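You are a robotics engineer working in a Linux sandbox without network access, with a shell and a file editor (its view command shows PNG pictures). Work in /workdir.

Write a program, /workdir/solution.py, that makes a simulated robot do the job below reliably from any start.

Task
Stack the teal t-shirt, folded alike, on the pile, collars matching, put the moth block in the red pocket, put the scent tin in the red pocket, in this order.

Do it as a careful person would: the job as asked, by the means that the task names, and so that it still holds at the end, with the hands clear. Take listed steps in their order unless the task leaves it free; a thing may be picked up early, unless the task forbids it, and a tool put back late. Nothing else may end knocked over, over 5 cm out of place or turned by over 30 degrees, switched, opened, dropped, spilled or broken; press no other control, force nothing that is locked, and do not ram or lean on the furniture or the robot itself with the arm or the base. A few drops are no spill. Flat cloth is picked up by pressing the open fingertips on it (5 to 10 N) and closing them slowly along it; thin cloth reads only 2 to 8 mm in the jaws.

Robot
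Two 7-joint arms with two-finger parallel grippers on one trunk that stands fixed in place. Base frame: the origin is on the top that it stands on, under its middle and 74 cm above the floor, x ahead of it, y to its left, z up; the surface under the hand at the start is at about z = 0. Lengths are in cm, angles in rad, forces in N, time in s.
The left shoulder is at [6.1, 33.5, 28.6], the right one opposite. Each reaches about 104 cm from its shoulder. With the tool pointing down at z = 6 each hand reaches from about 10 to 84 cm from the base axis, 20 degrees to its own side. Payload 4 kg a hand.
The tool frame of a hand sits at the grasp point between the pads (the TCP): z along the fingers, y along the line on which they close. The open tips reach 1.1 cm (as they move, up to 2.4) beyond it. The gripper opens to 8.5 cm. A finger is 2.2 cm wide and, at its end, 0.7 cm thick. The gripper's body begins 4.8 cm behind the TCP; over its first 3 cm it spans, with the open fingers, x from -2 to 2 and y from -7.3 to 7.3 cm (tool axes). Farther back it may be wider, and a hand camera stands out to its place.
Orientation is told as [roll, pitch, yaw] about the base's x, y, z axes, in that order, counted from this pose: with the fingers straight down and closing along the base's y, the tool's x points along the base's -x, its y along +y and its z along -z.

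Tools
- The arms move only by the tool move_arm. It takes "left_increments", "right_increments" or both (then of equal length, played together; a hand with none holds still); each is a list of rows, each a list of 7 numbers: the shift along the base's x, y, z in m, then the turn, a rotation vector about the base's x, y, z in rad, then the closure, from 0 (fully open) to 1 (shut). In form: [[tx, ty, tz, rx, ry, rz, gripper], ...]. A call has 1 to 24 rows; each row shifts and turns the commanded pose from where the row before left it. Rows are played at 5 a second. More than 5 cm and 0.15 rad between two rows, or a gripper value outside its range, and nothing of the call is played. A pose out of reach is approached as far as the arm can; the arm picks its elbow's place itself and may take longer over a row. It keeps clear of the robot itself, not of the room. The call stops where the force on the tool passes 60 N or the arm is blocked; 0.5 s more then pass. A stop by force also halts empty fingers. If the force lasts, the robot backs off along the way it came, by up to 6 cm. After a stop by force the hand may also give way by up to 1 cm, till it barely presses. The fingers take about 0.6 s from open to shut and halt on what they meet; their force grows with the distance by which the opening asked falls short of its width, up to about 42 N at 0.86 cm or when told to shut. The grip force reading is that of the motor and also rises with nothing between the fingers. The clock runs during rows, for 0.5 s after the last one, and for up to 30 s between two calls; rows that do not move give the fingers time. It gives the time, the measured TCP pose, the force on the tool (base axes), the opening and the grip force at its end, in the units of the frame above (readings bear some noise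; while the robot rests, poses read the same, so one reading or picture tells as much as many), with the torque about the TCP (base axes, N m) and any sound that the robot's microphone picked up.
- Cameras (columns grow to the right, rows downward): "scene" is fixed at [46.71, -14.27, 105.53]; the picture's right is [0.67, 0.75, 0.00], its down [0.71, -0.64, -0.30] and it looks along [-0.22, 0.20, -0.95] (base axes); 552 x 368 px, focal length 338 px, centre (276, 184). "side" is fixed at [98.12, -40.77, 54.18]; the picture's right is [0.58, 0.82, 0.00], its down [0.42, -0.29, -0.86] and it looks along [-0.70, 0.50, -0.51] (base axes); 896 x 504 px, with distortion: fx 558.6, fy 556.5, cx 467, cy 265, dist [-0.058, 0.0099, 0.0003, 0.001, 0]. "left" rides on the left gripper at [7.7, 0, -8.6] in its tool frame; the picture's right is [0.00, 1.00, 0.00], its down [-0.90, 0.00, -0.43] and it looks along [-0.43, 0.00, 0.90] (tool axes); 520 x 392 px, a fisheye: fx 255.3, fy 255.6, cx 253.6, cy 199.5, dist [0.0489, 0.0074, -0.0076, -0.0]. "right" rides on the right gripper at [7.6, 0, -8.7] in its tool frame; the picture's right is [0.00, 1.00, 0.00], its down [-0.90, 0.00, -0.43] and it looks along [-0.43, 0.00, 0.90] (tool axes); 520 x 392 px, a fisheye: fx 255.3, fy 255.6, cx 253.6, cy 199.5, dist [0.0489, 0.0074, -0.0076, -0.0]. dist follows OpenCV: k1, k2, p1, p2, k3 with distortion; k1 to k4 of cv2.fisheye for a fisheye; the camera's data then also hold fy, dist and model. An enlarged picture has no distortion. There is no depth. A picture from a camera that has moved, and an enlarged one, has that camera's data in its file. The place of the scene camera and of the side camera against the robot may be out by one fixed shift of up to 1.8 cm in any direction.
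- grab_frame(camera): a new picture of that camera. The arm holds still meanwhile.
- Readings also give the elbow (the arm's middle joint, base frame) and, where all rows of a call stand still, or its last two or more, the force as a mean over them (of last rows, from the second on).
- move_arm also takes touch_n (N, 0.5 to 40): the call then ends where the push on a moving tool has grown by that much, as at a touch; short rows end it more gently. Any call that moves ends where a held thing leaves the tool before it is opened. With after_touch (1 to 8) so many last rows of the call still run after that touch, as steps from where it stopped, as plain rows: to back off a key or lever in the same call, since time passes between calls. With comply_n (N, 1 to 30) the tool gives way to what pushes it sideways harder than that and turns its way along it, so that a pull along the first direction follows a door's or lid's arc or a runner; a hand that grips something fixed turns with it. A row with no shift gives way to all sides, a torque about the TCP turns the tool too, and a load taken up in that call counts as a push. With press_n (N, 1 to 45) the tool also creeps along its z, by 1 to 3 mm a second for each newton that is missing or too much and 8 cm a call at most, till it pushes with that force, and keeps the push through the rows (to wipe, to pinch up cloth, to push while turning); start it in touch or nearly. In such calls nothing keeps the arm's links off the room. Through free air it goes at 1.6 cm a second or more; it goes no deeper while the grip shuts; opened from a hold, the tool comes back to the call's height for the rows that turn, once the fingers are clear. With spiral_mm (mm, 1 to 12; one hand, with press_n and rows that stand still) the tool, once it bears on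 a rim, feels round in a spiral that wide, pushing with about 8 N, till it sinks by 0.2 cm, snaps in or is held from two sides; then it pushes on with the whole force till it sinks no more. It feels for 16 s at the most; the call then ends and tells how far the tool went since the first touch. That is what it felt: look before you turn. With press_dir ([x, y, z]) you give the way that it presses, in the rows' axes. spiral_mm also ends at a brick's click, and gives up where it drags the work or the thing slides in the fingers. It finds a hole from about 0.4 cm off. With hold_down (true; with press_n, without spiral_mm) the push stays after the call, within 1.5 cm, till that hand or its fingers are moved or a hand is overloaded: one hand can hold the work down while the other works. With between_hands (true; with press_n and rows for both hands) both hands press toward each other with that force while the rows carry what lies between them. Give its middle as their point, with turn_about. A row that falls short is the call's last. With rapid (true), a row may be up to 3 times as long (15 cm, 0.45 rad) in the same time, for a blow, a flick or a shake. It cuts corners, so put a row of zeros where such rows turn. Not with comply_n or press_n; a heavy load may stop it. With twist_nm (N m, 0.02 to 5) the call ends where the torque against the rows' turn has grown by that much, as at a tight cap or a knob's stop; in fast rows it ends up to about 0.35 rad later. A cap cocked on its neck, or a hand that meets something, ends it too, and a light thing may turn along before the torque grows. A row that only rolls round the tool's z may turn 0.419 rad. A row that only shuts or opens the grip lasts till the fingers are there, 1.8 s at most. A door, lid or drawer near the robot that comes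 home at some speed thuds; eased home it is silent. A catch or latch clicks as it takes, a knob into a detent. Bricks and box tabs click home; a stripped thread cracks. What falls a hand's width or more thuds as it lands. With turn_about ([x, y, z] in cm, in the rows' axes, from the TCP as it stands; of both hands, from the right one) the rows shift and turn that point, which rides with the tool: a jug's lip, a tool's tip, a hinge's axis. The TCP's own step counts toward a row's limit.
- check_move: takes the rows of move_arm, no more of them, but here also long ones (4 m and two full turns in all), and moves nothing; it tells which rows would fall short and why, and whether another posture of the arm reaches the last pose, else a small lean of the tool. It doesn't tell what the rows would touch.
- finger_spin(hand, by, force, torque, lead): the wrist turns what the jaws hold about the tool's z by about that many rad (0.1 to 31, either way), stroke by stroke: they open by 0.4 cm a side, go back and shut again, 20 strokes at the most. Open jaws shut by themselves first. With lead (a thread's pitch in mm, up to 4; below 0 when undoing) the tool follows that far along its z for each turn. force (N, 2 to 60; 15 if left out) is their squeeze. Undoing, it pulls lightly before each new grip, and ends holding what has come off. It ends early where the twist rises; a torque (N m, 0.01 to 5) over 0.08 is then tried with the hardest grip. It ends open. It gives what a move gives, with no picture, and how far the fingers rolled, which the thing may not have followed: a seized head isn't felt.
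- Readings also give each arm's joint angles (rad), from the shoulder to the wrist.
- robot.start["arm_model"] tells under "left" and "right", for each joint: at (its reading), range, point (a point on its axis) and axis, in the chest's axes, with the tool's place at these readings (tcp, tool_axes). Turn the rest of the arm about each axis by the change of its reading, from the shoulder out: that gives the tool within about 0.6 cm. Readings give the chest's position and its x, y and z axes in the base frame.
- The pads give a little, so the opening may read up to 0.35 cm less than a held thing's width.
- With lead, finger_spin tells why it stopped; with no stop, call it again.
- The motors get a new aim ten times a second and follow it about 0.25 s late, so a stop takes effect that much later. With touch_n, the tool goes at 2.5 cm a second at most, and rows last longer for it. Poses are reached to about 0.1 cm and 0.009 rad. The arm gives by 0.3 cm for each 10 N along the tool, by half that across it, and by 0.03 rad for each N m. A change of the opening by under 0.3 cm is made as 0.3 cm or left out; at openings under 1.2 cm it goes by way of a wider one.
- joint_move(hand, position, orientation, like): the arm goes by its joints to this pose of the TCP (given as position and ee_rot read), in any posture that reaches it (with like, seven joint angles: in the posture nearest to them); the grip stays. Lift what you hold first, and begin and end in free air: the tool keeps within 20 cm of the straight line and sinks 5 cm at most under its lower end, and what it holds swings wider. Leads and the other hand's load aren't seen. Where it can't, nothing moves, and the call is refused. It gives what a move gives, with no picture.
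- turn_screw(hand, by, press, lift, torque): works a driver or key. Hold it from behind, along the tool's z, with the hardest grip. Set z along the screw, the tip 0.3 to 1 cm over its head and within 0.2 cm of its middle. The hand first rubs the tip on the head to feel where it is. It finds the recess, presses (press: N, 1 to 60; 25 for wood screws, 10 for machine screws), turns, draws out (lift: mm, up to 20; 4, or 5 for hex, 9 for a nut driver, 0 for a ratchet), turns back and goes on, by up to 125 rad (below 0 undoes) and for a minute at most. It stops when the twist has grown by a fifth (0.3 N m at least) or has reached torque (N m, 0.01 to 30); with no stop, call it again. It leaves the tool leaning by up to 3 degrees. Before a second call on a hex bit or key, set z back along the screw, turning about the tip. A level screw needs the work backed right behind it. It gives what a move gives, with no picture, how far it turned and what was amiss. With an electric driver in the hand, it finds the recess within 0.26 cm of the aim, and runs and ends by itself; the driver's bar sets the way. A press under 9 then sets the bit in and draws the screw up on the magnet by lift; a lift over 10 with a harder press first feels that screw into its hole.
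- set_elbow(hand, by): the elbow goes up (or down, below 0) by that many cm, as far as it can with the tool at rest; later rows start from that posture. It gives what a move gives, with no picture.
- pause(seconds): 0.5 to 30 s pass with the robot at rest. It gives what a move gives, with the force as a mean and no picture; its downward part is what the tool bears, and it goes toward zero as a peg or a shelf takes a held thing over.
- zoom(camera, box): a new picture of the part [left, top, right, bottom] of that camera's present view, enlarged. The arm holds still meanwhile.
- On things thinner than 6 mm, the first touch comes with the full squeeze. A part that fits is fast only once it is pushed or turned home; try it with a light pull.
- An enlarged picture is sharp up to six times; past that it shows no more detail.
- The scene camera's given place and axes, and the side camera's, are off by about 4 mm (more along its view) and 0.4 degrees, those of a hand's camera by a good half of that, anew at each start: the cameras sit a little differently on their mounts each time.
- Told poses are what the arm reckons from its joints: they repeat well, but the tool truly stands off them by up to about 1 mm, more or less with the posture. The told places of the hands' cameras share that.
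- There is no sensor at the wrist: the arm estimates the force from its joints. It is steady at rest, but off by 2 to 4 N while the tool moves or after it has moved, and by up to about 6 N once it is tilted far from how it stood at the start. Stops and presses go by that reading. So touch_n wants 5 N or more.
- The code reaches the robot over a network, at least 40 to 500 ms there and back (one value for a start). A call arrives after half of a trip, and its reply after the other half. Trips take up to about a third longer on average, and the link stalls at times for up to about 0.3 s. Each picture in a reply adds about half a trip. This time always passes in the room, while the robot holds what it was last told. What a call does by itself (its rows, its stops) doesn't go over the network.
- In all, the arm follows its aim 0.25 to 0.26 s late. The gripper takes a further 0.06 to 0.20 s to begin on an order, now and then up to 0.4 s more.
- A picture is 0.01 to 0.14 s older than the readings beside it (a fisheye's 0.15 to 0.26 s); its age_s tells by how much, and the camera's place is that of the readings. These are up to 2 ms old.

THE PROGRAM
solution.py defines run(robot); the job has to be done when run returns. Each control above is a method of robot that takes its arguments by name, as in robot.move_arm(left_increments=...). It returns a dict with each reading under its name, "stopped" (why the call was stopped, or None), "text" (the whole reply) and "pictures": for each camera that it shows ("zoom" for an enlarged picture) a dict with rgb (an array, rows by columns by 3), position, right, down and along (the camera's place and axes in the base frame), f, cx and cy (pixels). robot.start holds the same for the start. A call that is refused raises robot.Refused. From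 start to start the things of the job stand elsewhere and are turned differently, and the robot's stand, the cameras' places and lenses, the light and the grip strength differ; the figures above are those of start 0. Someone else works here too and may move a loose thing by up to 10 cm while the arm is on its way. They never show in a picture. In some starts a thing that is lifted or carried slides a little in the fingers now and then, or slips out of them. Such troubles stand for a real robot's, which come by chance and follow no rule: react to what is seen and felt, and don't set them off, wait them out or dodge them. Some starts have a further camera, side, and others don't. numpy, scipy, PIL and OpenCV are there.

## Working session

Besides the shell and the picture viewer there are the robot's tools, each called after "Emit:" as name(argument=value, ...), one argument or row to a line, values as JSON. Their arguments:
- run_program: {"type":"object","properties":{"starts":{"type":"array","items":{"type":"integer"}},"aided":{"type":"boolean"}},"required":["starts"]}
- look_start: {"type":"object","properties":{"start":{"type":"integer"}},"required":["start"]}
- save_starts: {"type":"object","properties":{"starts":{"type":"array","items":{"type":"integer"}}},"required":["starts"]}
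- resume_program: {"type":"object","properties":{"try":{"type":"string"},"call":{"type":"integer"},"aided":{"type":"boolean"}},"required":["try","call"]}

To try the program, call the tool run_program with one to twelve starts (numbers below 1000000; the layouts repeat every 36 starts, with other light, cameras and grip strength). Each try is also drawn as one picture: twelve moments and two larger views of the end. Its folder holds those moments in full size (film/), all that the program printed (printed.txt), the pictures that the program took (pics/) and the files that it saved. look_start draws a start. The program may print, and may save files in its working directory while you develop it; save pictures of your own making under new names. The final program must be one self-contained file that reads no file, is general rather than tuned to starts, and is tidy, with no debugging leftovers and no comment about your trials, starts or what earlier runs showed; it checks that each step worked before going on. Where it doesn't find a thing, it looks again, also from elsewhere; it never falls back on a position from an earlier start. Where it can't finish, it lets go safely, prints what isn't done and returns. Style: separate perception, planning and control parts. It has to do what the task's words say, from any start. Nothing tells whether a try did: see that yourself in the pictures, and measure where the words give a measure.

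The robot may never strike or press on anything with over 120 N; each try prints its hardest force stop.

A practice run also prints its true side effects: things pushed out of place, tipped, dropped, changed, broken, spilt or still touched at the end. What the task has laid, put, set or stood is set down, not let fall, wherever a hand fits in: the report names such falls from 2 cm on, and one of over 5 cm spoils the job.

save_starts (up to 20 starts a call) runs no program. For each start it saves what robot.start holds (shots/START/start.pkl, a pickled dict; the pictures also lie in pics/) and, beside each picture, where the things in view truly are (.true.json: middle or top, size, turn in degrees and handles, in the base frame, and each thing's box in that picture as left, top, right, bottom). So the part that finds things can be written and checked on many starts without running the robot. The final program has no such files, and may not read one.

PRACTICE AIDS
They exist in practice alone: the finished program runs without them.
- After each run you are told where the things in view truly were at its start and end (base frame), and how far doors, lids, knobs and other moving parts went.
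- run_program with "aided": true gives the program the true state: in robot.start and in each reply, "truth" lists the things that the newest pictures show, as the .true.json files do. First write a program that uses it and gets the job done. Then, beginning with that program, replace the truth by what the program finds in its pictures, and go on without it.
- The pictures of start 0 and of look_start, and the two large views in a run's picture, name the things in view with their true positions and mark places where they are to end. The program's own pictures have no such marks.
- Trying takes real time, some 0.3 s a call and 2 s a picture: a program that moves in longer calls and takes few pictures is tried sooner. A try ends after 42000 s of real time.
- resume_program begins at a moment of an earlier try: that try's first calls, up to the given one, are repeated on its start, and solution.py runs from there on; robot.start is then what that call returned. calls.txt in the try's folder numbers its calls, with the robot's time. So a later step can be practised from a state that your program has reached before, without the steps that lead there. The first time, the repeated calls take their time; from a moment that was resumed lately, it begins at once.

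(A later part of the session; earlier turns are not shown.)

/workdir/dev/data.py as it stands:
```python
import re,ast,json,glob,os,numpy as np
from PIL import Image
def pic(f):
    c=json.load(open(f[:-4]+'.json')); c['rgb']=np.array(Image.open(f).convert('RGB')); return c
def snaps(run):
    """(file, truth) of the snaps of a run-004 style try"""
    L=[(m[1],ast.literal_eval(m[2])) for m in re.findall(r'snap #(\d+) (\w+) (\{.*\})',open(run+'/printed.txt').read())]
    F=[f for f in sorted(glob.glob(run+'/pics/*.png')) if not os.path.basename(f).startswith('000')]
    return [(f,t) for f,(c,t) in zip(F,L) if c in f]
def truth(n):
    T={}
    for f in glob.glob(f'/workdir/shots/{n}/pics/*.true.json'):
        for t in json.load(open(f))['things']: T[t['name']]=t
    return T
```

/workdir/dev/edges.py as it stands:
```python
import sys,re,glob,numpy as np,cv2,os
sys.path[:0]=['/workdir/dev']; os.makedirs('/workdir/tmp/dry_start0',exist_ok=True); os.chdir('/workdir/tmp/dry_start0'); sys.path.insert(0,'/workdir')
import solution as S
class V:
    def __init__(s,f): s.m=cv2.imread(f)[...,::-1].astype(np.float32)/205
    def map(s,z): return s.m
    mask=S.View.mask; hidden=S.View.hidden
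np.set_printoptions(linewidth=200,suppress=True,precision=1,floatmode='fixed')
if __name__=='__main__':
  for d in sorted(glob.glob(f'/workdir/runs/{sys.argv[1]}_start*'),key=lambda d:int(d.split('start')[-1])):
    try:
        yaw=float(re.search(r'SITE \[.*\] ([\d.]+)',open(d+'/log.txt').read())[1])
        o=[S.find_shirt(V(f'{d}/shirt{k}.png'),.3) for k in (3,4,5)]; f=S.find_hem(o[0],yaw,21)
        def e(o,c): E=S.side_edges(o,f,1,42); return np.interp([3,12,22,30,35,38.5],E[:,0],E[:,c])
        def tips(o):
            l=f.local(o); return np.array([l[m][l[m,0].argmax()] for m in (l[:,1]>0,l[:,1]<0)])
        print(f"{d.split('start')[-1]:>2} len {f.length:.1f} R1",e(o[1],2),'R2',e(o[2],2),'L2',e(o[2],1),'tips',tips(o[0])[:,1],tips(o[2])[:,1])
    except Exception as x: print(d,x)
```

View /workdir/tmp/m.png

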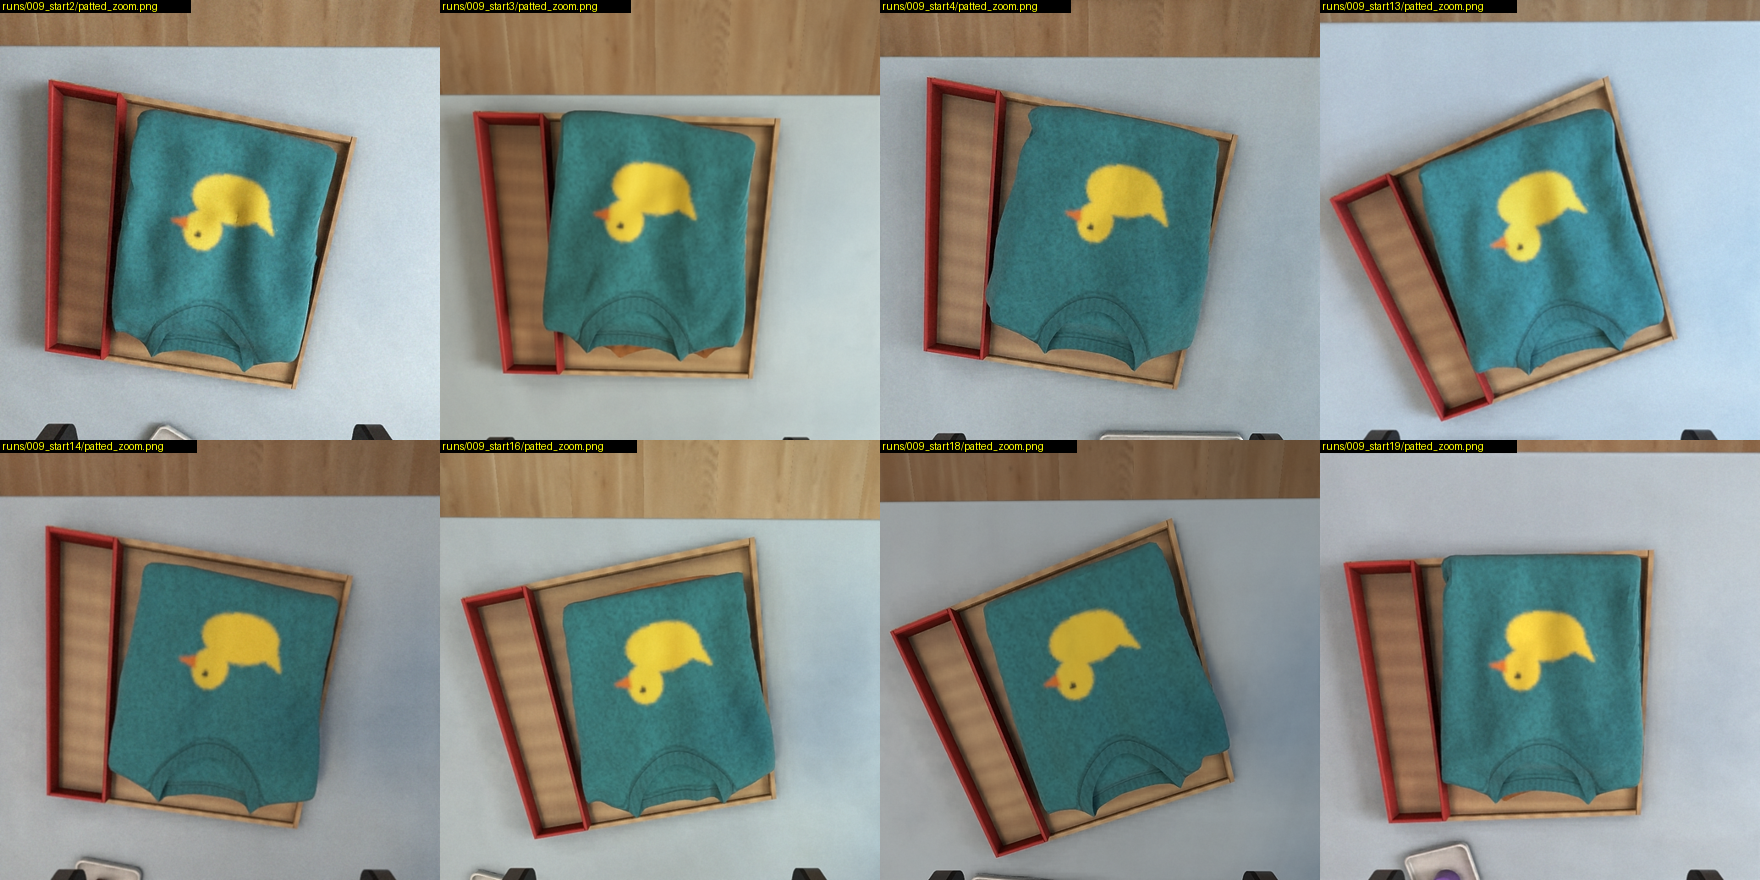

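View /workdir/tmp/m1.png

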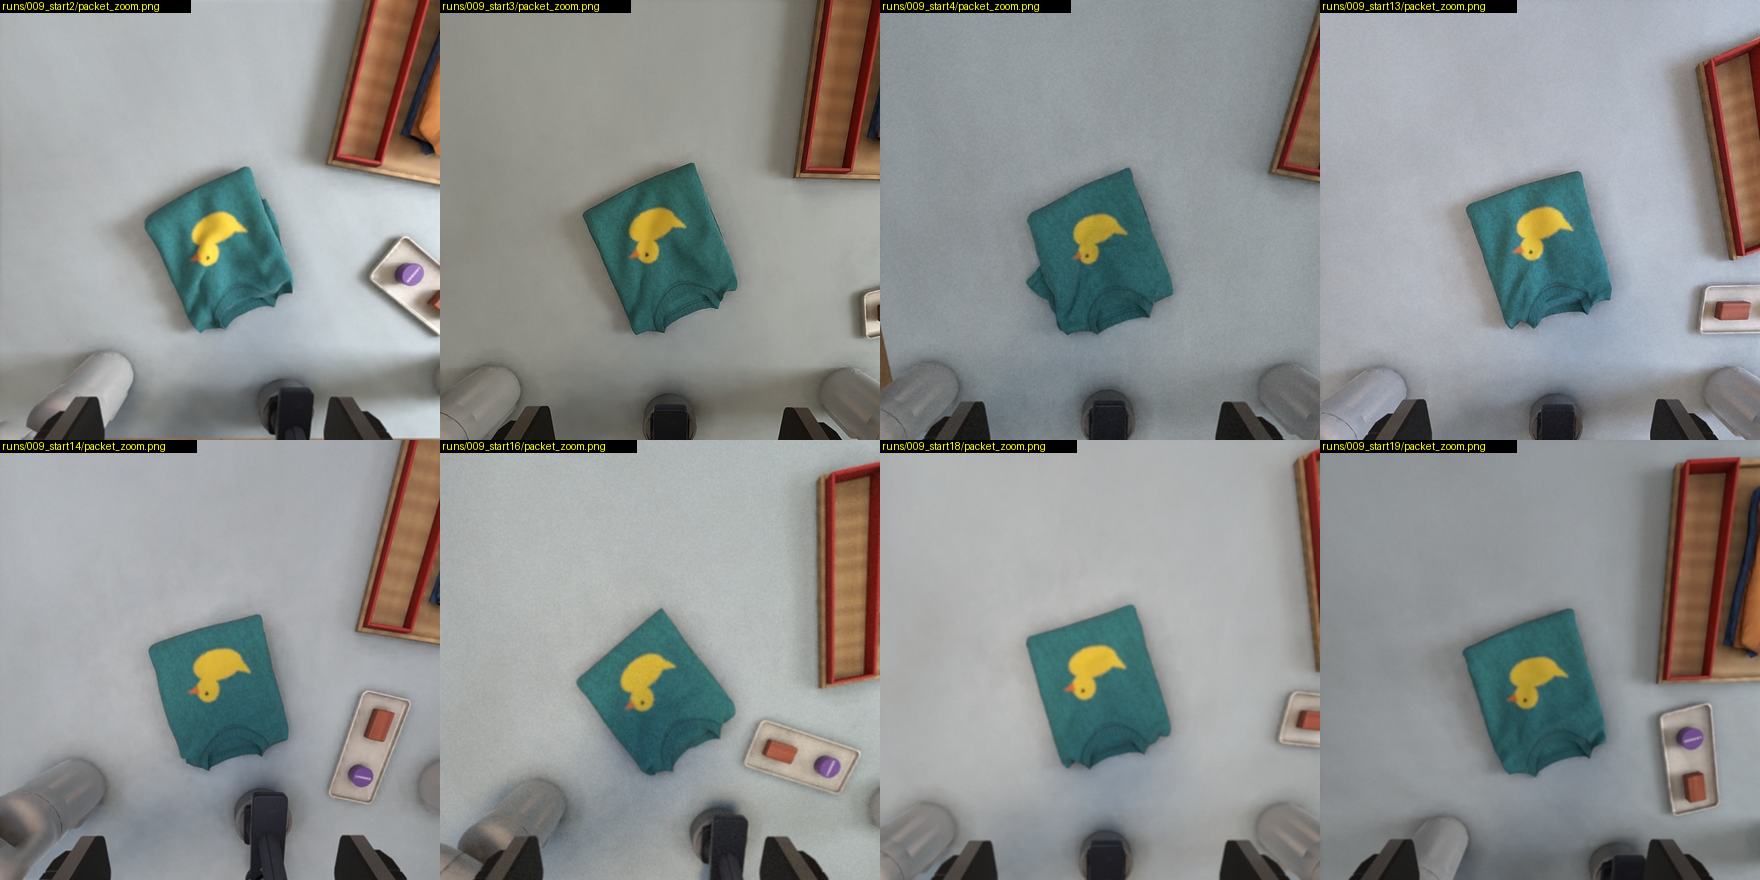

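```bash
cd /workdir; cat > dev/true.py <<'EOF'
import sys,json,glob,ast,re; sys.path[:0]=['/workdir','/workdir/dev']
import data, numpy as np
EXTRA={3:([55.4,-38.1],89),4:([52.6,-45.3],81)}
for d in sorted(glob.glob(f'/workdir/runs/{sys.argv[1]}_start*'),key=lambda d:int(d.split('start')[-1])):
    s=int(d.split('start')[-1]); o=data.truth(s%36).get('folded orange t-shirt'); c0,y0=(o['centre'][:2],o['yaw']) if o else EXTRA[s%36]
    y=np.radians(y0-90); R=np.array([[np.cos(y),np.sin(y)],[-np.sin(y),np.cos(y)]]); loc=lambda p:((np.array(p)[...,:2]-c0)@R.T)
    L=open(d+'/log.txt').read().split('\n'); tab=''; w=[]
    for l in L:
        if "'teal t-shirt': {" in l: t=ast.literal_eval(l[l.index("{'teal"):])['teal t-shirt']
        if l.startswith('PACKET Frame'): tab='x'.join(re.findall(r'(?:length|width)=np.float64\((\d+\.\d)',l))
        if 'carry<take_packet' in l or ('carry<double' in l and ' sim 1.' in l): w+=re.findall(r' w ([\d.]+)',l)
        if l.startswith('MISFITS'):
            m=re.search(r'origin=array\(\[ *([-\d.]+) *, *([-\d.]+) *\]\), yaw=np.float64\(([-\d.e]+)\), length=np.float64\(([\d.]+)\), width=np.float64\(([\d.]+)',l)
            C=loc(t['corners']); C=C[np.lexsort((C[:,1]>0,C[:,0]>0))]
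            print(f'{s:3} {l.split()[1][:4]}',C.round(1).tolist(),f'W {C[1,1]-C[0,1]:.1f} {C[3,1]-C[2,1]:.1f} neck',loc(t['neck']).round(1).tolist(),'lowz',min(c[2] for c in t['corners']+t['own_corners']),
                  *(['| pile err',loc([float(m[1]),float(m[2])]).round(1).tolist(),round(float(m[3])-y,2),round(float(m[4]),1),round(float(m[5]),1),'tab',tab,*w] if 'patted' in l else []))
EOF
python3 dev/true.py 009;  python3 dev/true.py 008 | grep patt; python3 dev/edges.py 009 | cut -c1-170;  grep -h POCKET runs/009_start*/log.txt | sed -E 's/np.float64|array|Frame|origin=//g; s/([0-9]\.[0-9]{2})[0-9]+/\1/g' | cut -c1-230
```

```text
  2 stac [[-9.0, -9.4], [-9.0, 10.1], [10.9, -8.8], [11.2, 9.3]] W 19.5 18.1 neck [-9.8, 1.0] lowz 5.4
  2 patt [[-9.0, -9.7], [-9.1, 10.0], [10.8, -8.8], [11.3, 9.1]] W 19.7 17.9 neck [-10.3, 0.8] lowz 5.2 | pile err [0.7, 0.3] -0.0 21.5 18.1 tab 21.6x18.5 0.36 0.28 0.76 0.72
  3 stac [[-8.7, -8.1], [-7.5, 12.3], [11.1, -8.0], [12.3, 9.7]] W 20.3 17.7 neck [-8.9, 2.7] lowz 5.4
  3 patt [[-8.3, -8.2], [-7.5, 12.5], [10.9, -8.3], [12.3, 9.7]] W 20.7 18.0 neck [-9.3, 2.9] lowz 5.3 | pile err [-0.0, 0.5] -0.0 21.2 17.6 tab 22.4x18.9 0.72 0.76
  4 stac [[-7.6, -11.2], [-6.7, 11.7], [12.1, -8.6], [11.1, 8.2]] W 22.9 16.9 neck [-9.7, -0.1] lowz 2.8
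  4 patt [[-7.9, -11.4], [-7.7, 10.5], [11.7, -9.0], [10.9, 8.2]] W 21.9 17.2 neck [-10.0, -0.2] lowz 2.7 | pile err [0.3, -0.4] -0.0 21.6 17.8 tab 22.6x18.6 0.26 0.32 0.7 0.61
 13 stac [[-9.7, -9.4], [-8.4, 11.1], [9.9, -9.6], [11.8, 7.9]] W 20.6 17.5 neck [-9.7, 0.8] lowz 5.4
 13 patt [[-9.9, -9.5], [-8.4, 11.4], [9.5, -9.9], [11.8, 7.8]] W 20.9 17.7 neck [-10.2, 0.9] lowz 5.0 | pile err [0.4, 0.3] -0.01 21.6 17.7 tab 21.8x18.3 0.44 0.67
 14 stac [[-8.7, -11.1], [-8.6, 10.5], [9.8, -9.6], [10.8, 8.2]] W 21.6 17.8 neck [-10.4, 0.1] lowz 5.6
 14 patt [[-8.7, -11.3], [-8.4, 10.9], [10.4, -9.2], [10.9, 8.3]] W 22.3 17.5 neck [-10.2, 0.2] lowz 5.3 | pile err [0.3, -0.1] -0.01 21.4 17.7 tab 21.1x18.4 0.37 0.25 0.59 0.71
 16 stac [[-9.3, -10.7], [-9.3, 10.3], [9.8, -9.2], [9.9, 8.3]] W 21.0 17.5 neck [-10.7, 0.3] lowz 4.9
 16 patt [[-9.3, -10.7], [-9.3, 10.5], [10.0, -9.3], [10.1, 8.2]] W 21.2 17.5 neck [-10.8, 0.2] lowz 4.7 | pile err [0.1, 0.1] -0.02 21.1 17.2 tab 21.0x17.9 0.32 0.4 0.64 0.72
 18 stac [[-8.6, -10.4], [-9.1, 9.7], [11.3, -8.6], [11.7, 7.9]] W 20.1 16.5 neck [-9.4, 0.2] lowz 5.6
 18 patt [[-8.7, -10.6], [-9.3, 9.8], [11.1, -8.7], [11.7, 7.9]] W 20.4 16.6 neck [-10.1, 0.3] lowz 5.6 | pile err [0.2, 0.0] -0.01 21.4 17.7 tab 21.7x18.0 0.32 0.36 0.68 0.68 0.59 0.68
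 19 stac [[-9.2, -9.8], [-7.7, 11.0], [11.7, -9.7], [12.2, 8.4]] W 20.9 18.1 neck [-9.3, 0.7] lowz 5.5
 19 patt [[-9.2, -10.1], [-7.9, 11.1], [11.8, -9.6], [12.0, 8.3]] W 21.3 17.9 neck [-9.6, 0.6] lowz 5.4 | pile err [0.6, -0.2] -0.02 21.6 18.3 tab 23.0x18.4 0.45 0.45 0.76 0.67
  0 patt [[-8.9, -9.7], [-10.1, 9.7], [10.6, -8.8], [9.3, 9.7]] W 19.4 18.5 neck [-10.7, 1.1] lowz 5.3 | pile err [0.2, 0.4] -0.01 21.6 17.8 tab 21.4x18.1 0.3 0.22
  1 patt [[-9.5, -9.6], [-10.4, 9.6], [9.7, -8.1], [9.2, 8.8]] W 19.1 16.9 neck [-11.5, 0.5] lowz 5.5 | pile err [-0.1, 0.1] -0.01 21.3 17.7 tab 21.6x18.3 0.32 0.26
  3 patt [[-10.1, -10.7], [-10.5, 11.7], [10.1, -8.5], [10.0, 8.8]] W 22.4 17.3 neck [-10.4, 2.3] lowz 1.8 | pile err [-0.0, 0.3] -0.01 21.2 18.0 tab 21.8x18.9 0.25 0.25
  5 patt [[-12.2, -8.6], [-12.4, 8.2], [7.4, -8.2], [7.3, 8.8]] W 16.8 16.9 neck [-12.2, 0.1] lowz 3.4 | pile err [0.1, -0.6] -0.01 21.5 18.1 tab 42.5x17.0
  7 patt [[-10.5, -7.4], [-10.6, 9.7], [10.5, -7.6], [10.3, 8.7]] W 17.1 16.4 neck [-11.4, 1.7] lowz 5.0 | pile err [0.2, 0.2] -0.01 21.2 17.6 tab 42.3x16.5
  9 patt [[-9.3, -10.5], [-10.2, 9.6], [9.7, -9.0], [10.6, 8.4]] W 20.1 17.4 neck [-10.9, 0.9] lowz 4.9 | pile err [0.5, 0.1] -0.01 21.5 17.6 tab 21.2x17.8 0.32 0.25
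 10 patt [[-12.4, -8.2], [-11.5, 10.9], [7.9, -7.7], [7.7, 10.0]] W 19.1 17.6 neck [-11.8, 1.5] lowz 2.7 | pile err [0.4, 0.1] -0.01 21.3 17.4 tab 42.1x15.6
 13 patt [[-9.2, -11.4], [-7.3, 17.4], [10.1, -7.8], [8.0, 9.7]] W 28.7 17.5 neck [-10.3, 0.3] lowz 0.9 | pile err [0.4, 0.3] -0.01 21.6 17.9 tab 20.9x18.4 0.33 0.18
 16 patt [[-9.8, -9.8], [-9.7, 11.5], [9.7, -8.3], [9.9, 9.1]] W 21.3 17.4 neck [-10.9, 1.9] lowz 4.1 | pile err [0.1, 0.2] -0.02 21.1 17.4 tab 20.5x18.8 0.32 0.24
 17 patt [[-12.6, -5.2], [-12.2, 9.5], [7.0, -5.4], [7.6, 10.9]] W 14.6 16.3 neck [-10.6, 2.1] lowz 3.2 | pile err [0.2, 0.1] -0.01 21.3 17.6 tab 42.6x17.1
 2 len 42.3 R1 [-8.2 -8.6 -8.4 -8.3 -8.6 -8.7] R2 [-8.1 -8.5 -8.3 -8.3 -8.6 -8.7] L2 [8.5 8.9 8.8 8.7 8.8 8.5] tips [ 5.3 -4.9] [ 5.0 -5.0]
 3 len 43.5 R1 [-9.1 -9.3 -9.2 -9.1 -9.4 -9.5] R2 [-8.9 -9.2 -9.0 -9.0 -9.2 -9.4] L2 [9.1 9.1 8.8 8.7 8.7 8.6] tips [ 4.8 -5.4] [ 4.9 -5.4]
 4 len 43.1 R1 [ -8.2  -8.6  -8.7  -8.8  -9.4 -10.3] R2 [ -8.2  -8.5  -8.6  -8.7  -9.4 -10.2] L2 [8.9 9.1 9.0 8.8 9.0 9.0] tips [ 4.9 -4.9] [ 4.8 -5.1]
/workdir/runs/009_start6 'NoneType' object has no attribute 'length'
/workdir/runs/009_start8 'NoneType' object has no attribute 'length'
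/workdir/runs/009_start12 'NoneType' object has no attribute 'length'
13 len 42.3 R1 [-7.4 -8.0 -8.0 -8.0 -8.0 -8.2] R2 [-7.3 -7.9 -8.0 -8.0 -8.0 -8.2] L2 [9.7 9.8 9.4 9.4 9.4 9.0] tips [ 5.3 -4.2] [ 5.3 -4.4]
14 len 42.6 R1 [-7.8 -8.3 -8.1 -8.2 -8.6 -8.7] R2 [-7.8 -8.2 -8.1 -8.2 -8.6 -8.8] L2 [7.9 8.9 9.0 8.9 9.0 8.6] tips [ 5.5 -3.8] [ 5.6 -4.0]
/workdir/runs/009_start15 'NoneType' object has no attribute 'length'
16 len 41.9 R1 [-7.1 -7.8 -8.0 -8.5 -9.0 -9.3] R2 [-7.0 -7.6 -7.8 -8.4 -8.9 -9.2] L2 [9.0 8.9 8.8 8.7 8.7 8.5] tips [ 4.8 -5.1] [ 4.7 -5.0]
18 len 42.4 R1 [-8.2 -8.6 -8.6 -8.5 -9.0 -9.0] R2 [-8.2 -8.5 -8.5 -8.4 -8.8 -8.9] L2 [8.4 8.6 8.8 8.6 8.7 8.5] tips [ 5.4 -4.2] [ 5.4 -4.3]
19 len 43.2 R1 [-8.2 -8.5 -8.1 -8.1 -8.1 -8.2] R2 [-8.1 -8.4 -8.2 -8.1 -8.2 -8.3] L2 [8.8 9.0 9.0 8.8 8.9 8.8] tips [ 4.7 -5.4] [ 4.7 -5.1]
POCKET (([ 44.28, -28.00]), yaw=(0.35), length=(26.47), width=(7.22)) None None
POCKET (([ 44.38, -19.89]), yaw=(-0.14), length=(26.26), width=(6.97)) None (([ 43.50 , -21.00]), yaw=(-0.13), length=26.8, width=6.8)
POCKET (([ 40.91, -17.33]), yaw=(0.17), length=(25.90), width=(6.93)) None (([ 40.08, -18.70]), yaw=(0.17), length=26.8, width=6.8)
POCKET (([ 47.59, -33.74]), yaw=(0.32), length=(26.55), width=(7.07)) None None
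POCKET (([48.54, -8.09]), yaw=(0.03), length=(26.63), width=(7.21)) None (([47.88, -9.35]), yaw=(0.03), length=26.8, width=6.8)
POCKET (([ 54.47, -10.22]), yaw=(-0.15), length=(26.47), width=(7.30)) None None
POCKET (([ 55.57, -22.83]), yaw=(-0.01), length=(26.08), width=(7.19)) None (([ 55.33, -24.24]), yaw=(-0.02), length=26.8, width=6.8)
POCKET (([ 54.97, -30.77 ]), yaw=(-0.16), length=(26.52), width=(7.17)) None (([ 54.36, -31.36]), yaw=(-0.16), length=26.8, width=6.8)
```

```bash
cd /workdir; cat > dev/strips.py <<'EOF'
import sys
from PIL import Image, ImageDraw
ss=sys.argv[2:]; n=min(len(ss),6) if len(ss)>8 else 4
W=Image.new('RGB',(n*300,-(-len(ss)//n)*420))
for i,s in enumerate(ss):
    im=Image.open(f'/workdir/runs/{sys.argv[1]}_start{s}/strip_zoom.png'); w,h=im.size
    im=im.crop((int(w*.2),int(h*.1),int(w*.78),int(h*.9))).resize((300,420),Image.LANCZOS).point(lambda v:min(255,int(v*1.35)))
    ImageDraw.Draw(im).text((3,3),str(s),fill='black'); W.paste(im,(i%n*300,i//n*420))
W.save('/workdir/tmp/m2.png')
EOF
python3 dev/strips.py 009 2 3 4 13 14 16 18 19
```

```text
(no output)
```

View /workdir/tmp/m2.png

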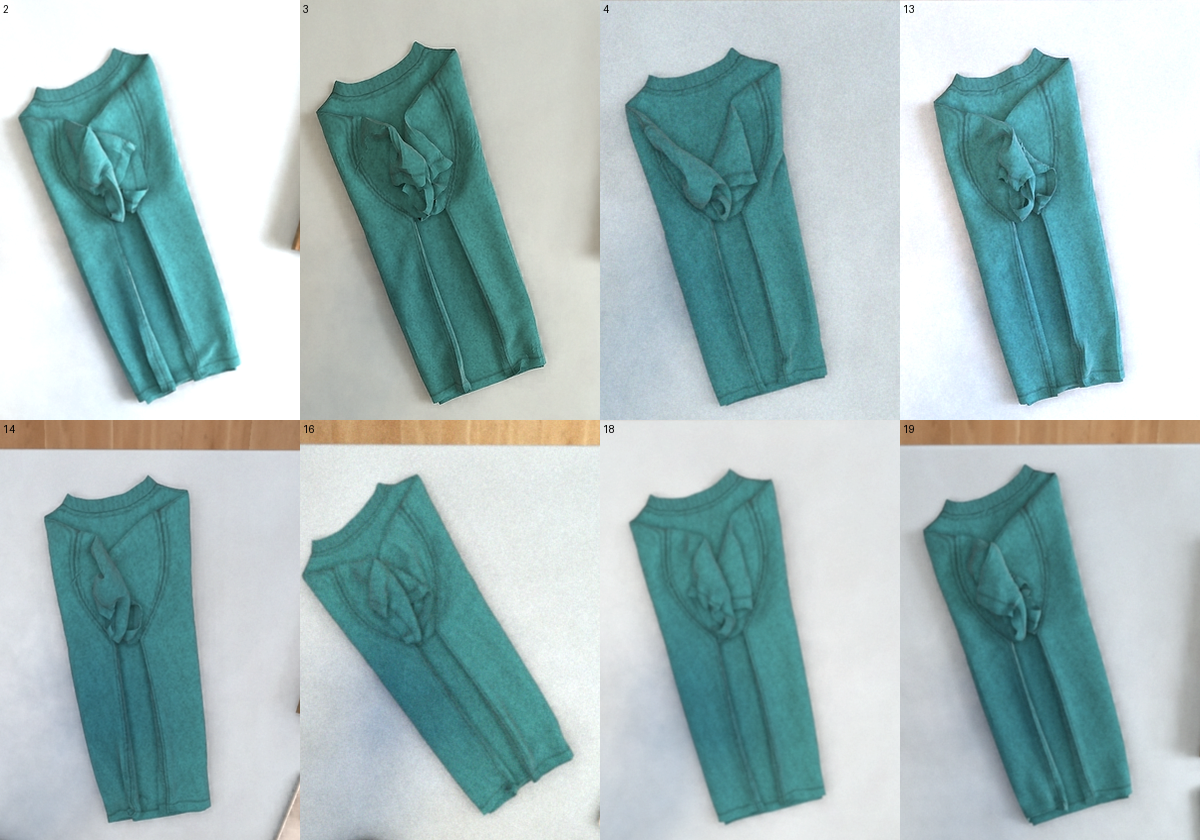

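```bash
cd /workdir; wc -l src/*; cat src/0_head.py src/1_perception.py
```

```text
   93 src/0_head.py
  294 src/1_perception.py
  402 src/2_planning.py
  139 src/3_control.py
  390 src/4_job.py
 1318 total
"""Fold the teal t-shirt onto the pile, then put the moth block and the scent tin in the red pocket.

The shirt is shaken out by its cuffs, laid face down by its hem, folded in at both sides and
doubled over with the collar on top. Then it is lifted by its fold and trailed onto the pile.
Lengths are in cm and angles in rad, in the robot's base frame.
"""
from dataclasses import dataclass, field, replace

import cv2
import numpy as np
from scipy.optimize import least_squares
from scipy.spatial.transform import Rotation

HANDS = ('left', 'right')
SIDE = {'left': 1, 'right': -1}
OTHER = {'left': 'right', 'right': 'left'}
SHOULDER = {'left': np.array([6.0, 33.5, 28.6]), 'right': np.array([6.0, -33.5, 28.6])}
UPPER_ARM, FOREARM, WRIST_TO_TIP, TCP_TO_TIP = 42.1, 31.4, 33.35, 2.4
ARM_RADIUS, WRIST_TURN, FULL_GAP = 4.6, 2.88, 8.5

SHIRT_LENGTH, CUFF_SPAN = 43.5, 40.3
PILE_TOP = 4.8
POCKET_SIZE, POCKET_RIM, POCKET_FLOOR = (26.8, 6.8), 3.6, 0.6
TRAY_SIZE = (28.3, 32.0)
DISH_SIZE, DISH_FLOOR = (19.0, 8.5), 0.4


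class Trouble(Exception):
    """A step did not go as planned."""


def unit(direction):
    return np.stack([np.cos(direction), np.sin(direction)], -1)


def angle(vector):
    return np.arctan2(vector[..., 1], vector[..., 0])


def wrap(turn, period=2 * np.pi):
    return (turn + period / 2) % period - period / 2


def perp(vector):
    return np.stack([-vector[..., 1], vector[..., 0]], -1)


def norm(vector):
    return np.linalg.norm(vector, axis=-1)


@dataclass
class Frame:
    """A place on the table with a direction: `along` it, and `across` to its left."""
    origin: np.ndarray
    yaw: float
    length: float = 0.0
    width: float = 0.0

    @property
    def along(self):
        return unit(self.yaw)

    @property
    def across(self):
        return perp(self.along)

    def at(self, along, across=0.0):
        return self.origin + along * self.along + across * self.across

    def local(self, points):
        offset = points - self.origin
        return np.stack([offset @ self.along, offset @ self.across], -1)

    def distance(self, points):
        """How far points lie outside the rectangle centred on the origin (negative inside)."""
        over = np.abs(self.local(points)) - [self.length / 2, self.width / 2]
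        return norm(np.maximum(over, 0)) + np.minimum(over.max(-1), 0)


@dataclass(frozen=True)
class Item:
    name: str
    colour: str
    length: float
    width: float
    height: float
    is_round: bool
    label_width: float


BLOCK = Item('moth block', 'brick', 5.0, 3.0, 2.2, False, 0.0)
TIN = Item('scent tin', 'purple', 3.6, 3.6, 2.4, True, 1.0)


# ----------------------------------------------------------------------------- perception

MAP_CORNER, MAP_SIZE, MAP_SCALE = np.array([-5.0, -85.0]), (95, 165), 5

COLOURS = {
    'teal': lambda r, g, b: (g - r > 0.2 * (g + r) + 0.015) & (b < 1.45 * g),
    'yellow': lambda r, g, b: (g > 0.82 * r) & (g < 1.15 * r) & (b < 0.68 * g) & (g > 0.45),
    'orange': lambda r, g, b: (g > 0.52 * r) & (g < 0.72 * r) & (b < 0.48 * r) & (r > 0.55),
    'red': lambda r, g, b: (g < 0.56 * r) & (np.abs(g - b) < 0.15 * r) & (r > 0.2),
    'brick': lambda r, g, b: (b * r > g * (g + 0.12 * r)) & (g > 0.42 * r) & (g < 0.84 * r) & (b < g) & (r > 0.2),
    'purple': lambda r, g, b: (b > 1.25 * g) & (r > 1.08 * g) & (b > 0.85 * r) & (b > 0.2),
    'table': lambda r, g, b: (r < 1.2 * b) & (r > 0.6 * b) & (np.abs(2 * g - r - b) < 0.2 * g) & (g > 0.45),
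    'dark': lambda r, g, b: (np.maximum(g, b) < 0.36) & (np.abs(g - r) < 0.05),
}


def cell_points(cells):
    return MAP_CORNER + np.asarray(cells, float) / MAP_SCALE


def point_cells(points):
    cells = np.rint((points - MAP_CORNER) * MAP_SCALE).astype(int)
    return tuple(np.clip(cells, 0, np.array(MAP_SIZE) * MAP_SCALE - 1).T)


def morph(mask, operation, size):
    disc = cv2.getStructuringElement(cv2.MORPH_ELLIPSE, (int(size * MAP_SCALE) | 1,) * 2)
    return cv2.morphologyEx(mask.astype(np.uint8), operation, disc) > 0


def outlines(mask, least_area):
    """The outlines of a map's patches as points on the table, largest first."""
    found = cv2.findContours(mask.astype(np.uint8), cv2.RETR_EXTERNAL, cv2.CHAIN_APPROX_NONE)[0]
    found = sorted(found, key=cv2.contourArea, reverse=True)
    return [cell_points(c[:, 0, ::-1]) for c in found if cv2.contourArea(c) > least_area * MAP_SCALE ** 2]


def area(outline):
    return cv2.contourArea(outline.astype(np.float32))


def bounding_frame(outline, near_yaw=None):
    """The smallest rectangle round an outline, pointing along its length or nearest to `near_yaw`."""
    centre, (first, second), degrees = cv2.minAreaRect(outline.astype(np.float32))
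    yaw = np.radians(degrees)
    if near_yaw is None:
        yaw = wrap(yaw if first > second else yaw + np.pi / 2, np.pi)
    else:
        yaw = near_yaw + wrap(yaw - near_yaw, np.pi / 2)
    return Frame(np.array(centre), yaw, np.ptp(outline @ unit(yaw)), np.ptp(outline @ perp(unit(yaw))))


class View:
    """A picture of a hand's fisheye camera, with its colours balanced so that the table is white."""

    def __init__(self, picture):
        self.origin = np.array(picture['position'], float)
        self.axes = np.array([picture[key] for key in ('right', 'down', 'along')], float)
        self.focal = np.array([picture['f'], picture['fy']])
        self.centre = np.array([picture['cx'], picture['cy']]) - 0.5
        self.lens = np.array([1.0, *picture['dist']])[::-1]
        rgb = np.asarray(picture['rgb'], np.float32)
        samples = rgb.reshape(-1, 3)[::7]
        high = samples.max(1)
        pale = samples[(samples.min(1) > 0.68 * high) & (high > 110)]
        white = np.median(pale, 0) if len(pale) > 200 else np.full(3, 200, np.float32)
        self.rgb = cv2.GaussianBlur(rgb / white, (3, 3), 0.6)
        self.maps = {}

    def pixels(self, points):
        local = (points - self.origin) @ self.axes.T
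        radius = norm(local[..., :2]) + 1e-9
        off_axis = np.arctan2(radius, local[..., 2])
        bent = np.where(off_axis < 1.12, off_axis * np.polyval(self.lens, off_axis ** 2), 100.0)
        return self.centre + self.focal * local[..., :2] * (bent / radius)[..., None]

    def onto(self, points, z):
        """Where points in space seem to lie on the level plane at height z."""
        rays = points - self.origin
        return self.origin[:2] + rays[..., :2] * ((z - self.origin[2]) / rays[..., 2:])

    def map(self, z):
        """The picture redrawn as seen from straight above, true for things at height z."""
        if z not in self.maps:
            cells = np.moveaxis(np.indices(np.array(MAP_SIZE) * MAP_SCALE), 0, -1)
            points = np.dstack([cell_points(cells), np.full(cells.shape[:2], z)])
            where = self.pixels(points).astype(np.float32)
            self.maps[z] = cv2.remap(self.rgb, where[..., 0], where[..., 1], cv2.INTER_LINEAR)
        return self.maps[z]

    def mask(self, colour, z):
        return COLOURS[colour](*np.moveaxis(self.map(z), -1, 0))

    def hidden(self, z):
        """What lies outside the picture or behind a gripper."""
        return morph(morph(self.mask('dark', z), cv2.MORPH_OPEN, 1.5), cv2.MORPH_DILATE, 1.0)

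    def sees_whole(self, outline, z):
        return self.hidden(z)[point_cells(outline)].sum() < 5


def find_table_edge(view, axis):
    """Where the table ends ahead (axis 0) or to the left (axis 1), as far as this view shows."""
    top = morph(view.mask('table', 0.0) | view.mask('teal', 0.0), cv2.MORPH_CLOSE, 1.5)
    outline = outlines(morph(top, cv2.MORPH_OPEN, 3.0), 100)[0]
    sideways = outline[:, 1 - axis] - view.origin[1 - axis]
    bands = [outline[np.abs(sideways - offset) < 1, axis] for offset in range(-16, 17, 4)]
    return float(np.median([band.max() for band in bands if len(band)]))


def find_pile(view):
    """The top shirt of the pile, pointing from its collar, at the robot's end, to its fold."""
    z = PILE_TOP - 0.6
    red, _, blue = np.moveaxis(view.map(z), -1, 0)
    orange = view.mask('orange', z)
    core = morph(orange, cv2.MORPH_OPEN, 6.0)
    if not core.any():
        return None
    paleness = blue / (red + 1e-6)
    for limit in np.percentile(paleness[core], (40, 15, 3)) + 0.06:
        mask = morph(orange & (paleness < limit), cv2.MORPH_CLOSE, 0.6)
        body = morph(morph(mask, cv2.MORPH_OPEN, 5.0), cv2.MORPH_DILATE, 2.5)
        for outline in outlines(morph(mask & body, cv2.MORPH_OPEN, 1.0), 200):
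            pile = bounding_frame(outline)
            if 19 < pile.length < 25 and 15 < pile.width < 21 and area(outline) > 0.8 * pile.length * pile.width:
                return pile
    return None


def find_pocket(view):
    red = view.mask('red', POCKET_RIM)
    for outline in outlines(morph(red, cv2.MORPH_CLOSE, 7.0), 80):
        pocket = bounding_frame(outline)
        if abs(pocket.length - POCKET_SIZE[0]) < 3.5 and abs(pocket.width - POCKET_SIZE[1]) < 2.5:
            return pocket
    return None


def find_pocket_by_end(view, near_yaw):
    """The pocket, from a view that shows no more than its far part."""
    for outline in outlines(morph(view.mask('red', POCKET_RIM), cv2.MORPH_CLOSE, 7.0), 60):
        part = bounding_frame(outline, near_yaw)
        end = part.at(part.length / 2)
        if abs(part.width - POCKET_SIZE[1]) < 2 and not view.hidden(POCKET_RIM)[point_cells(end + part.along)]:
            return Frame(end - POCKET_SIZE[0] / 2 * part.along, part.yaw, *POCKET_SIZE)
    return None


def solid_points(item, place, floor):
    """Points whose hull is the item, standing at `place` on a surface at height `floor`."""
    if item.is_round:
        ring = place.origin + item.width / 2 * unit(np.linspace(0, 2 * np.pi, 24, endpoint=False))
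    else:
        ring = np.array([place.at(a * item.length / 2, b * item.width / 2) for a in (-1, 1) for b in (-1, 1)])
    return np.vstack([np.c_[ring, np.full(len(ring), z)] for z in (floor, floor + item.height)])


def find_item(view, item, floor, allowed):
    """The item's place, found by fitting its solid shape to patches of its colour where `allowed`."""
    z = floor + item.height / 2
    directions = unit(np.linspace(0, 2 * np.pi, 24, endpoint=False))
    mask = morph(morph(view.mask(item.colour, z), cv2.MORPH_OPEN, 0.6), cv2.MORPH_CLOSE, item.label_width)
    mask &= morph(morph(mask, cv2.MORPH_OPEN, 1.8), cv2.MORPH_DILATE, 1.0)
    best, least_error = None, 0.45
    for outline in outlines(mask, 0.5 * item.length * item.width):
        rough = bounding_frame(outline)
        if rough.length > 2.5 * item.length or not allowed(rough.origin) or not view.sees_whole(outline, z):
            continue
        extents = (outline @ directions.T).max(0)

        def misfit(guess):
            shape = view.onto(solid_points(item, Frame(guess[:2], guess[2]), floor), z)
            return (shape @ directions.T).max(0) + guess[3] - extents

        for turn in (0.0, np.pi / 2):
            fit = least_squares(misfit, [*rough.origin, rough.yaw + turn, 0.0],
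                                bounds=([-np.inf] * 3 + [-0.4], [np.inf] * 3 + [0.3]))
            error = np.sqrt(np.mean(fit.fun ** 2))
            if error < least_error:
                best, least_error = Frame(fit.x[:2], fit.x[2], item.length, item.width), error
    return best


def shirt_mask(view, z):
    return morph(view.mask('teal', z), cv2.MORPH_OPEN, 0.5)


def find_shirt(view, z):
    """The teal shirt's outline, with its yellow print counted in."""
    teal = shirt_mask(view, z)
    printed = morph(view.mask('yellow', z), cv2.MORPH_OPEN, 1.0) & morph(teal, cv2.MORPH_DILATE, 6.0)
    found = outlines(teal | (morph(teal | printed, cv2.MORPH_CLOSE, 1.5) & morph(printed, cv2.MORPH_DILATE, 2.0)), 80)
    return found[0] if found else None


def print_area(view, outline, z):
    """How much of the print on the shirt's front shows, in square cm."""
    inside = np.zeros(view.map(z).shape[:2], np.uint8)
    cv2.fillPoly(inside, [np.stack(point_cells(outline)[::-1], -1).astype(np.int32)], 1)
    return (view.mask('yellow', z) & (inside > 0)).sum() / MAP_SCALE ** 2


def find_corners(outline, favoured):
    """Two corners of the cloth that lie far apart and towards the `favoured` side, the right one first."""
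    spans = norm(outline[:, None] - outline[None])
    bonus = 0.7 * outline @ favoured
    pair = np.unravel_index((spans + bonus + bonus[:, None]).argmax(), spans.shape)
    corners = [Frame(outline[index], angle(outline[spans[index] < 3.0].mean(0) - outline[index])) for index in pair]
    return sorted(corners, key=lambda corner: corner.origin.sum())


def fit_edge(points):
    """Offset, slope and scatter of a nearly level run of points (position, height)."""
    slope, offset = np.polyfit(points[:, 0], points[:, 1], 1)
    misses = np.abs(points[:, 1] - offset - slope * points[:, 0])
    kept = points[misses <= np.percentile(misses, 80)]
    slope, offset = np.polyfit(kept[:, 0], kept[:, 1], 1)
    return offset, slope, misses.std()


def side_edges(outline, frame, first, last):
    """The left and right edges of the outline between two stations along a frame."""
    local = frame.local(outline)
    stations = np.arange(first, last, 0.5)
    cuts = [(station, local[np.abs(local[:, 0] - station) < 0.3, 1]) for station in stations]
    cuts = [(station, cut.max(), cut.min()) for station, cut in cuts if len(cut)]
    return np.array(cuts).reshape(-1, 3)


def find_hem(outline, near_yaw, depth):
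    """The straight end of a lying shirt whose sides run straight for `depth`, pointing to its collar."""
    hem = Frame(outline.mean(0), near_yaw)
    for _ in range(3):
        local = hem.local(outline)
        edges = side_edges(outline, hem, local[:, 0].min() + 4, local[:, 0].min() + depth)
        if len(edges) < 10:
            return None
        offset, slope, _ = fit_edge(np.c_[edges[:, 0], edges[:, 1:].mean(1)])
        hem = Frame(hem.at(0, offset), hem.yaw + np.arctan(slope), width=np.median(edges[:, 1] - edges[:, 2]))
    local = hem.local(outline)
    end = local[(local[:, 0] < local[:, 0].min() + 5) & (np.abs(local[:, 1]) < hem.width / 2 - 2.5)]
    if len(end) < 20 or np.ptp(end[:, 1]) < hem.width - 7:
        return None
    offset, slope, scatter = fit_edge(end[:, ::-1])
    if abs(slope) > 0.25 or scatter > 0.7:
        return None
    return Frame(hem.at(offset), hem.yaw, local[:, 0].max() - offset, hem.width)


def find_packet(outline, near_yaw):
    """The doubled shirt, pointing from its collar's tips to its fold."""
    fold = find_hem(outline, near_yaw + np.pi, 17)
    return fold and replace(fold, origin=fold.at(fold.length), yaw=fold.yaw - np.pi)


def extreme_point(outline, direction):
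    return outline[np.argmax(outline @ unit(direction))]


def corner_of(outline, frame, end, side):
    """The corner at the frame's back (end -1) or front (end 1), on its left (side 1) or right."""
    return extreme_point(outline, frame.yaw + side * (np.pi / 2 - end * 0.65))


def find_fault(view, pile):
    """What is wrong with the way that the shirt lies on the pile, if anything."""
    z = PILE_TOP + 1.4
    outline = find_shirt(view, z)
    if outline is None:
        return 'it is not on the pile'
    local = pile.local(outline) + [0.3, 0]
    half = np.array([pile.length + 1.5, pile.width + 1.2]) / 2
    overhang = np.array([-local.min(0), local.max(0)]) - half
    if np.abs(overhang).max() > 2.4 or np.abs(overhang.sum(0)).max() > 2.4:
        return 'its edges do not match those of the pile'
    edges = np.abs(side_edges(outline, pile, -7, 9)[:, 1:])
    box = bounding_frame(outline)
    if (edges.max(0) - np.median(edges, 0)).max() > 1.5 or area(outline) < 0.8 * box.length * box.width:
        return 'it is not square'
    if print_area(view, outline, z) < 10:
        return 'its front is not on top'
    return None


def still_there(view, outline, point, z):
    """Whether the cloth round a point still lies as its outline says."""
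    offsets = np.stack(np.meshgrid(*[np.arange(-3, 3.1, 0.5)] * 2), -1).reshape(-1, 2)
    probes = point + offsets[norm(offsets) <= 3]
    depth = np.array([cv2.pointPolygonTest(outline.astype(np.float32), tuple(p.tolist()), True) for p in probes])
    cells = point_cells(probes)
    telling = (np.abs(depth) > 0.9) & ~view.hidden(z)[cells]
    return not telling.any() or np.mean((shirt_mask(view, z)[cells] != (depth > 0))[telling]) < 0.2
```

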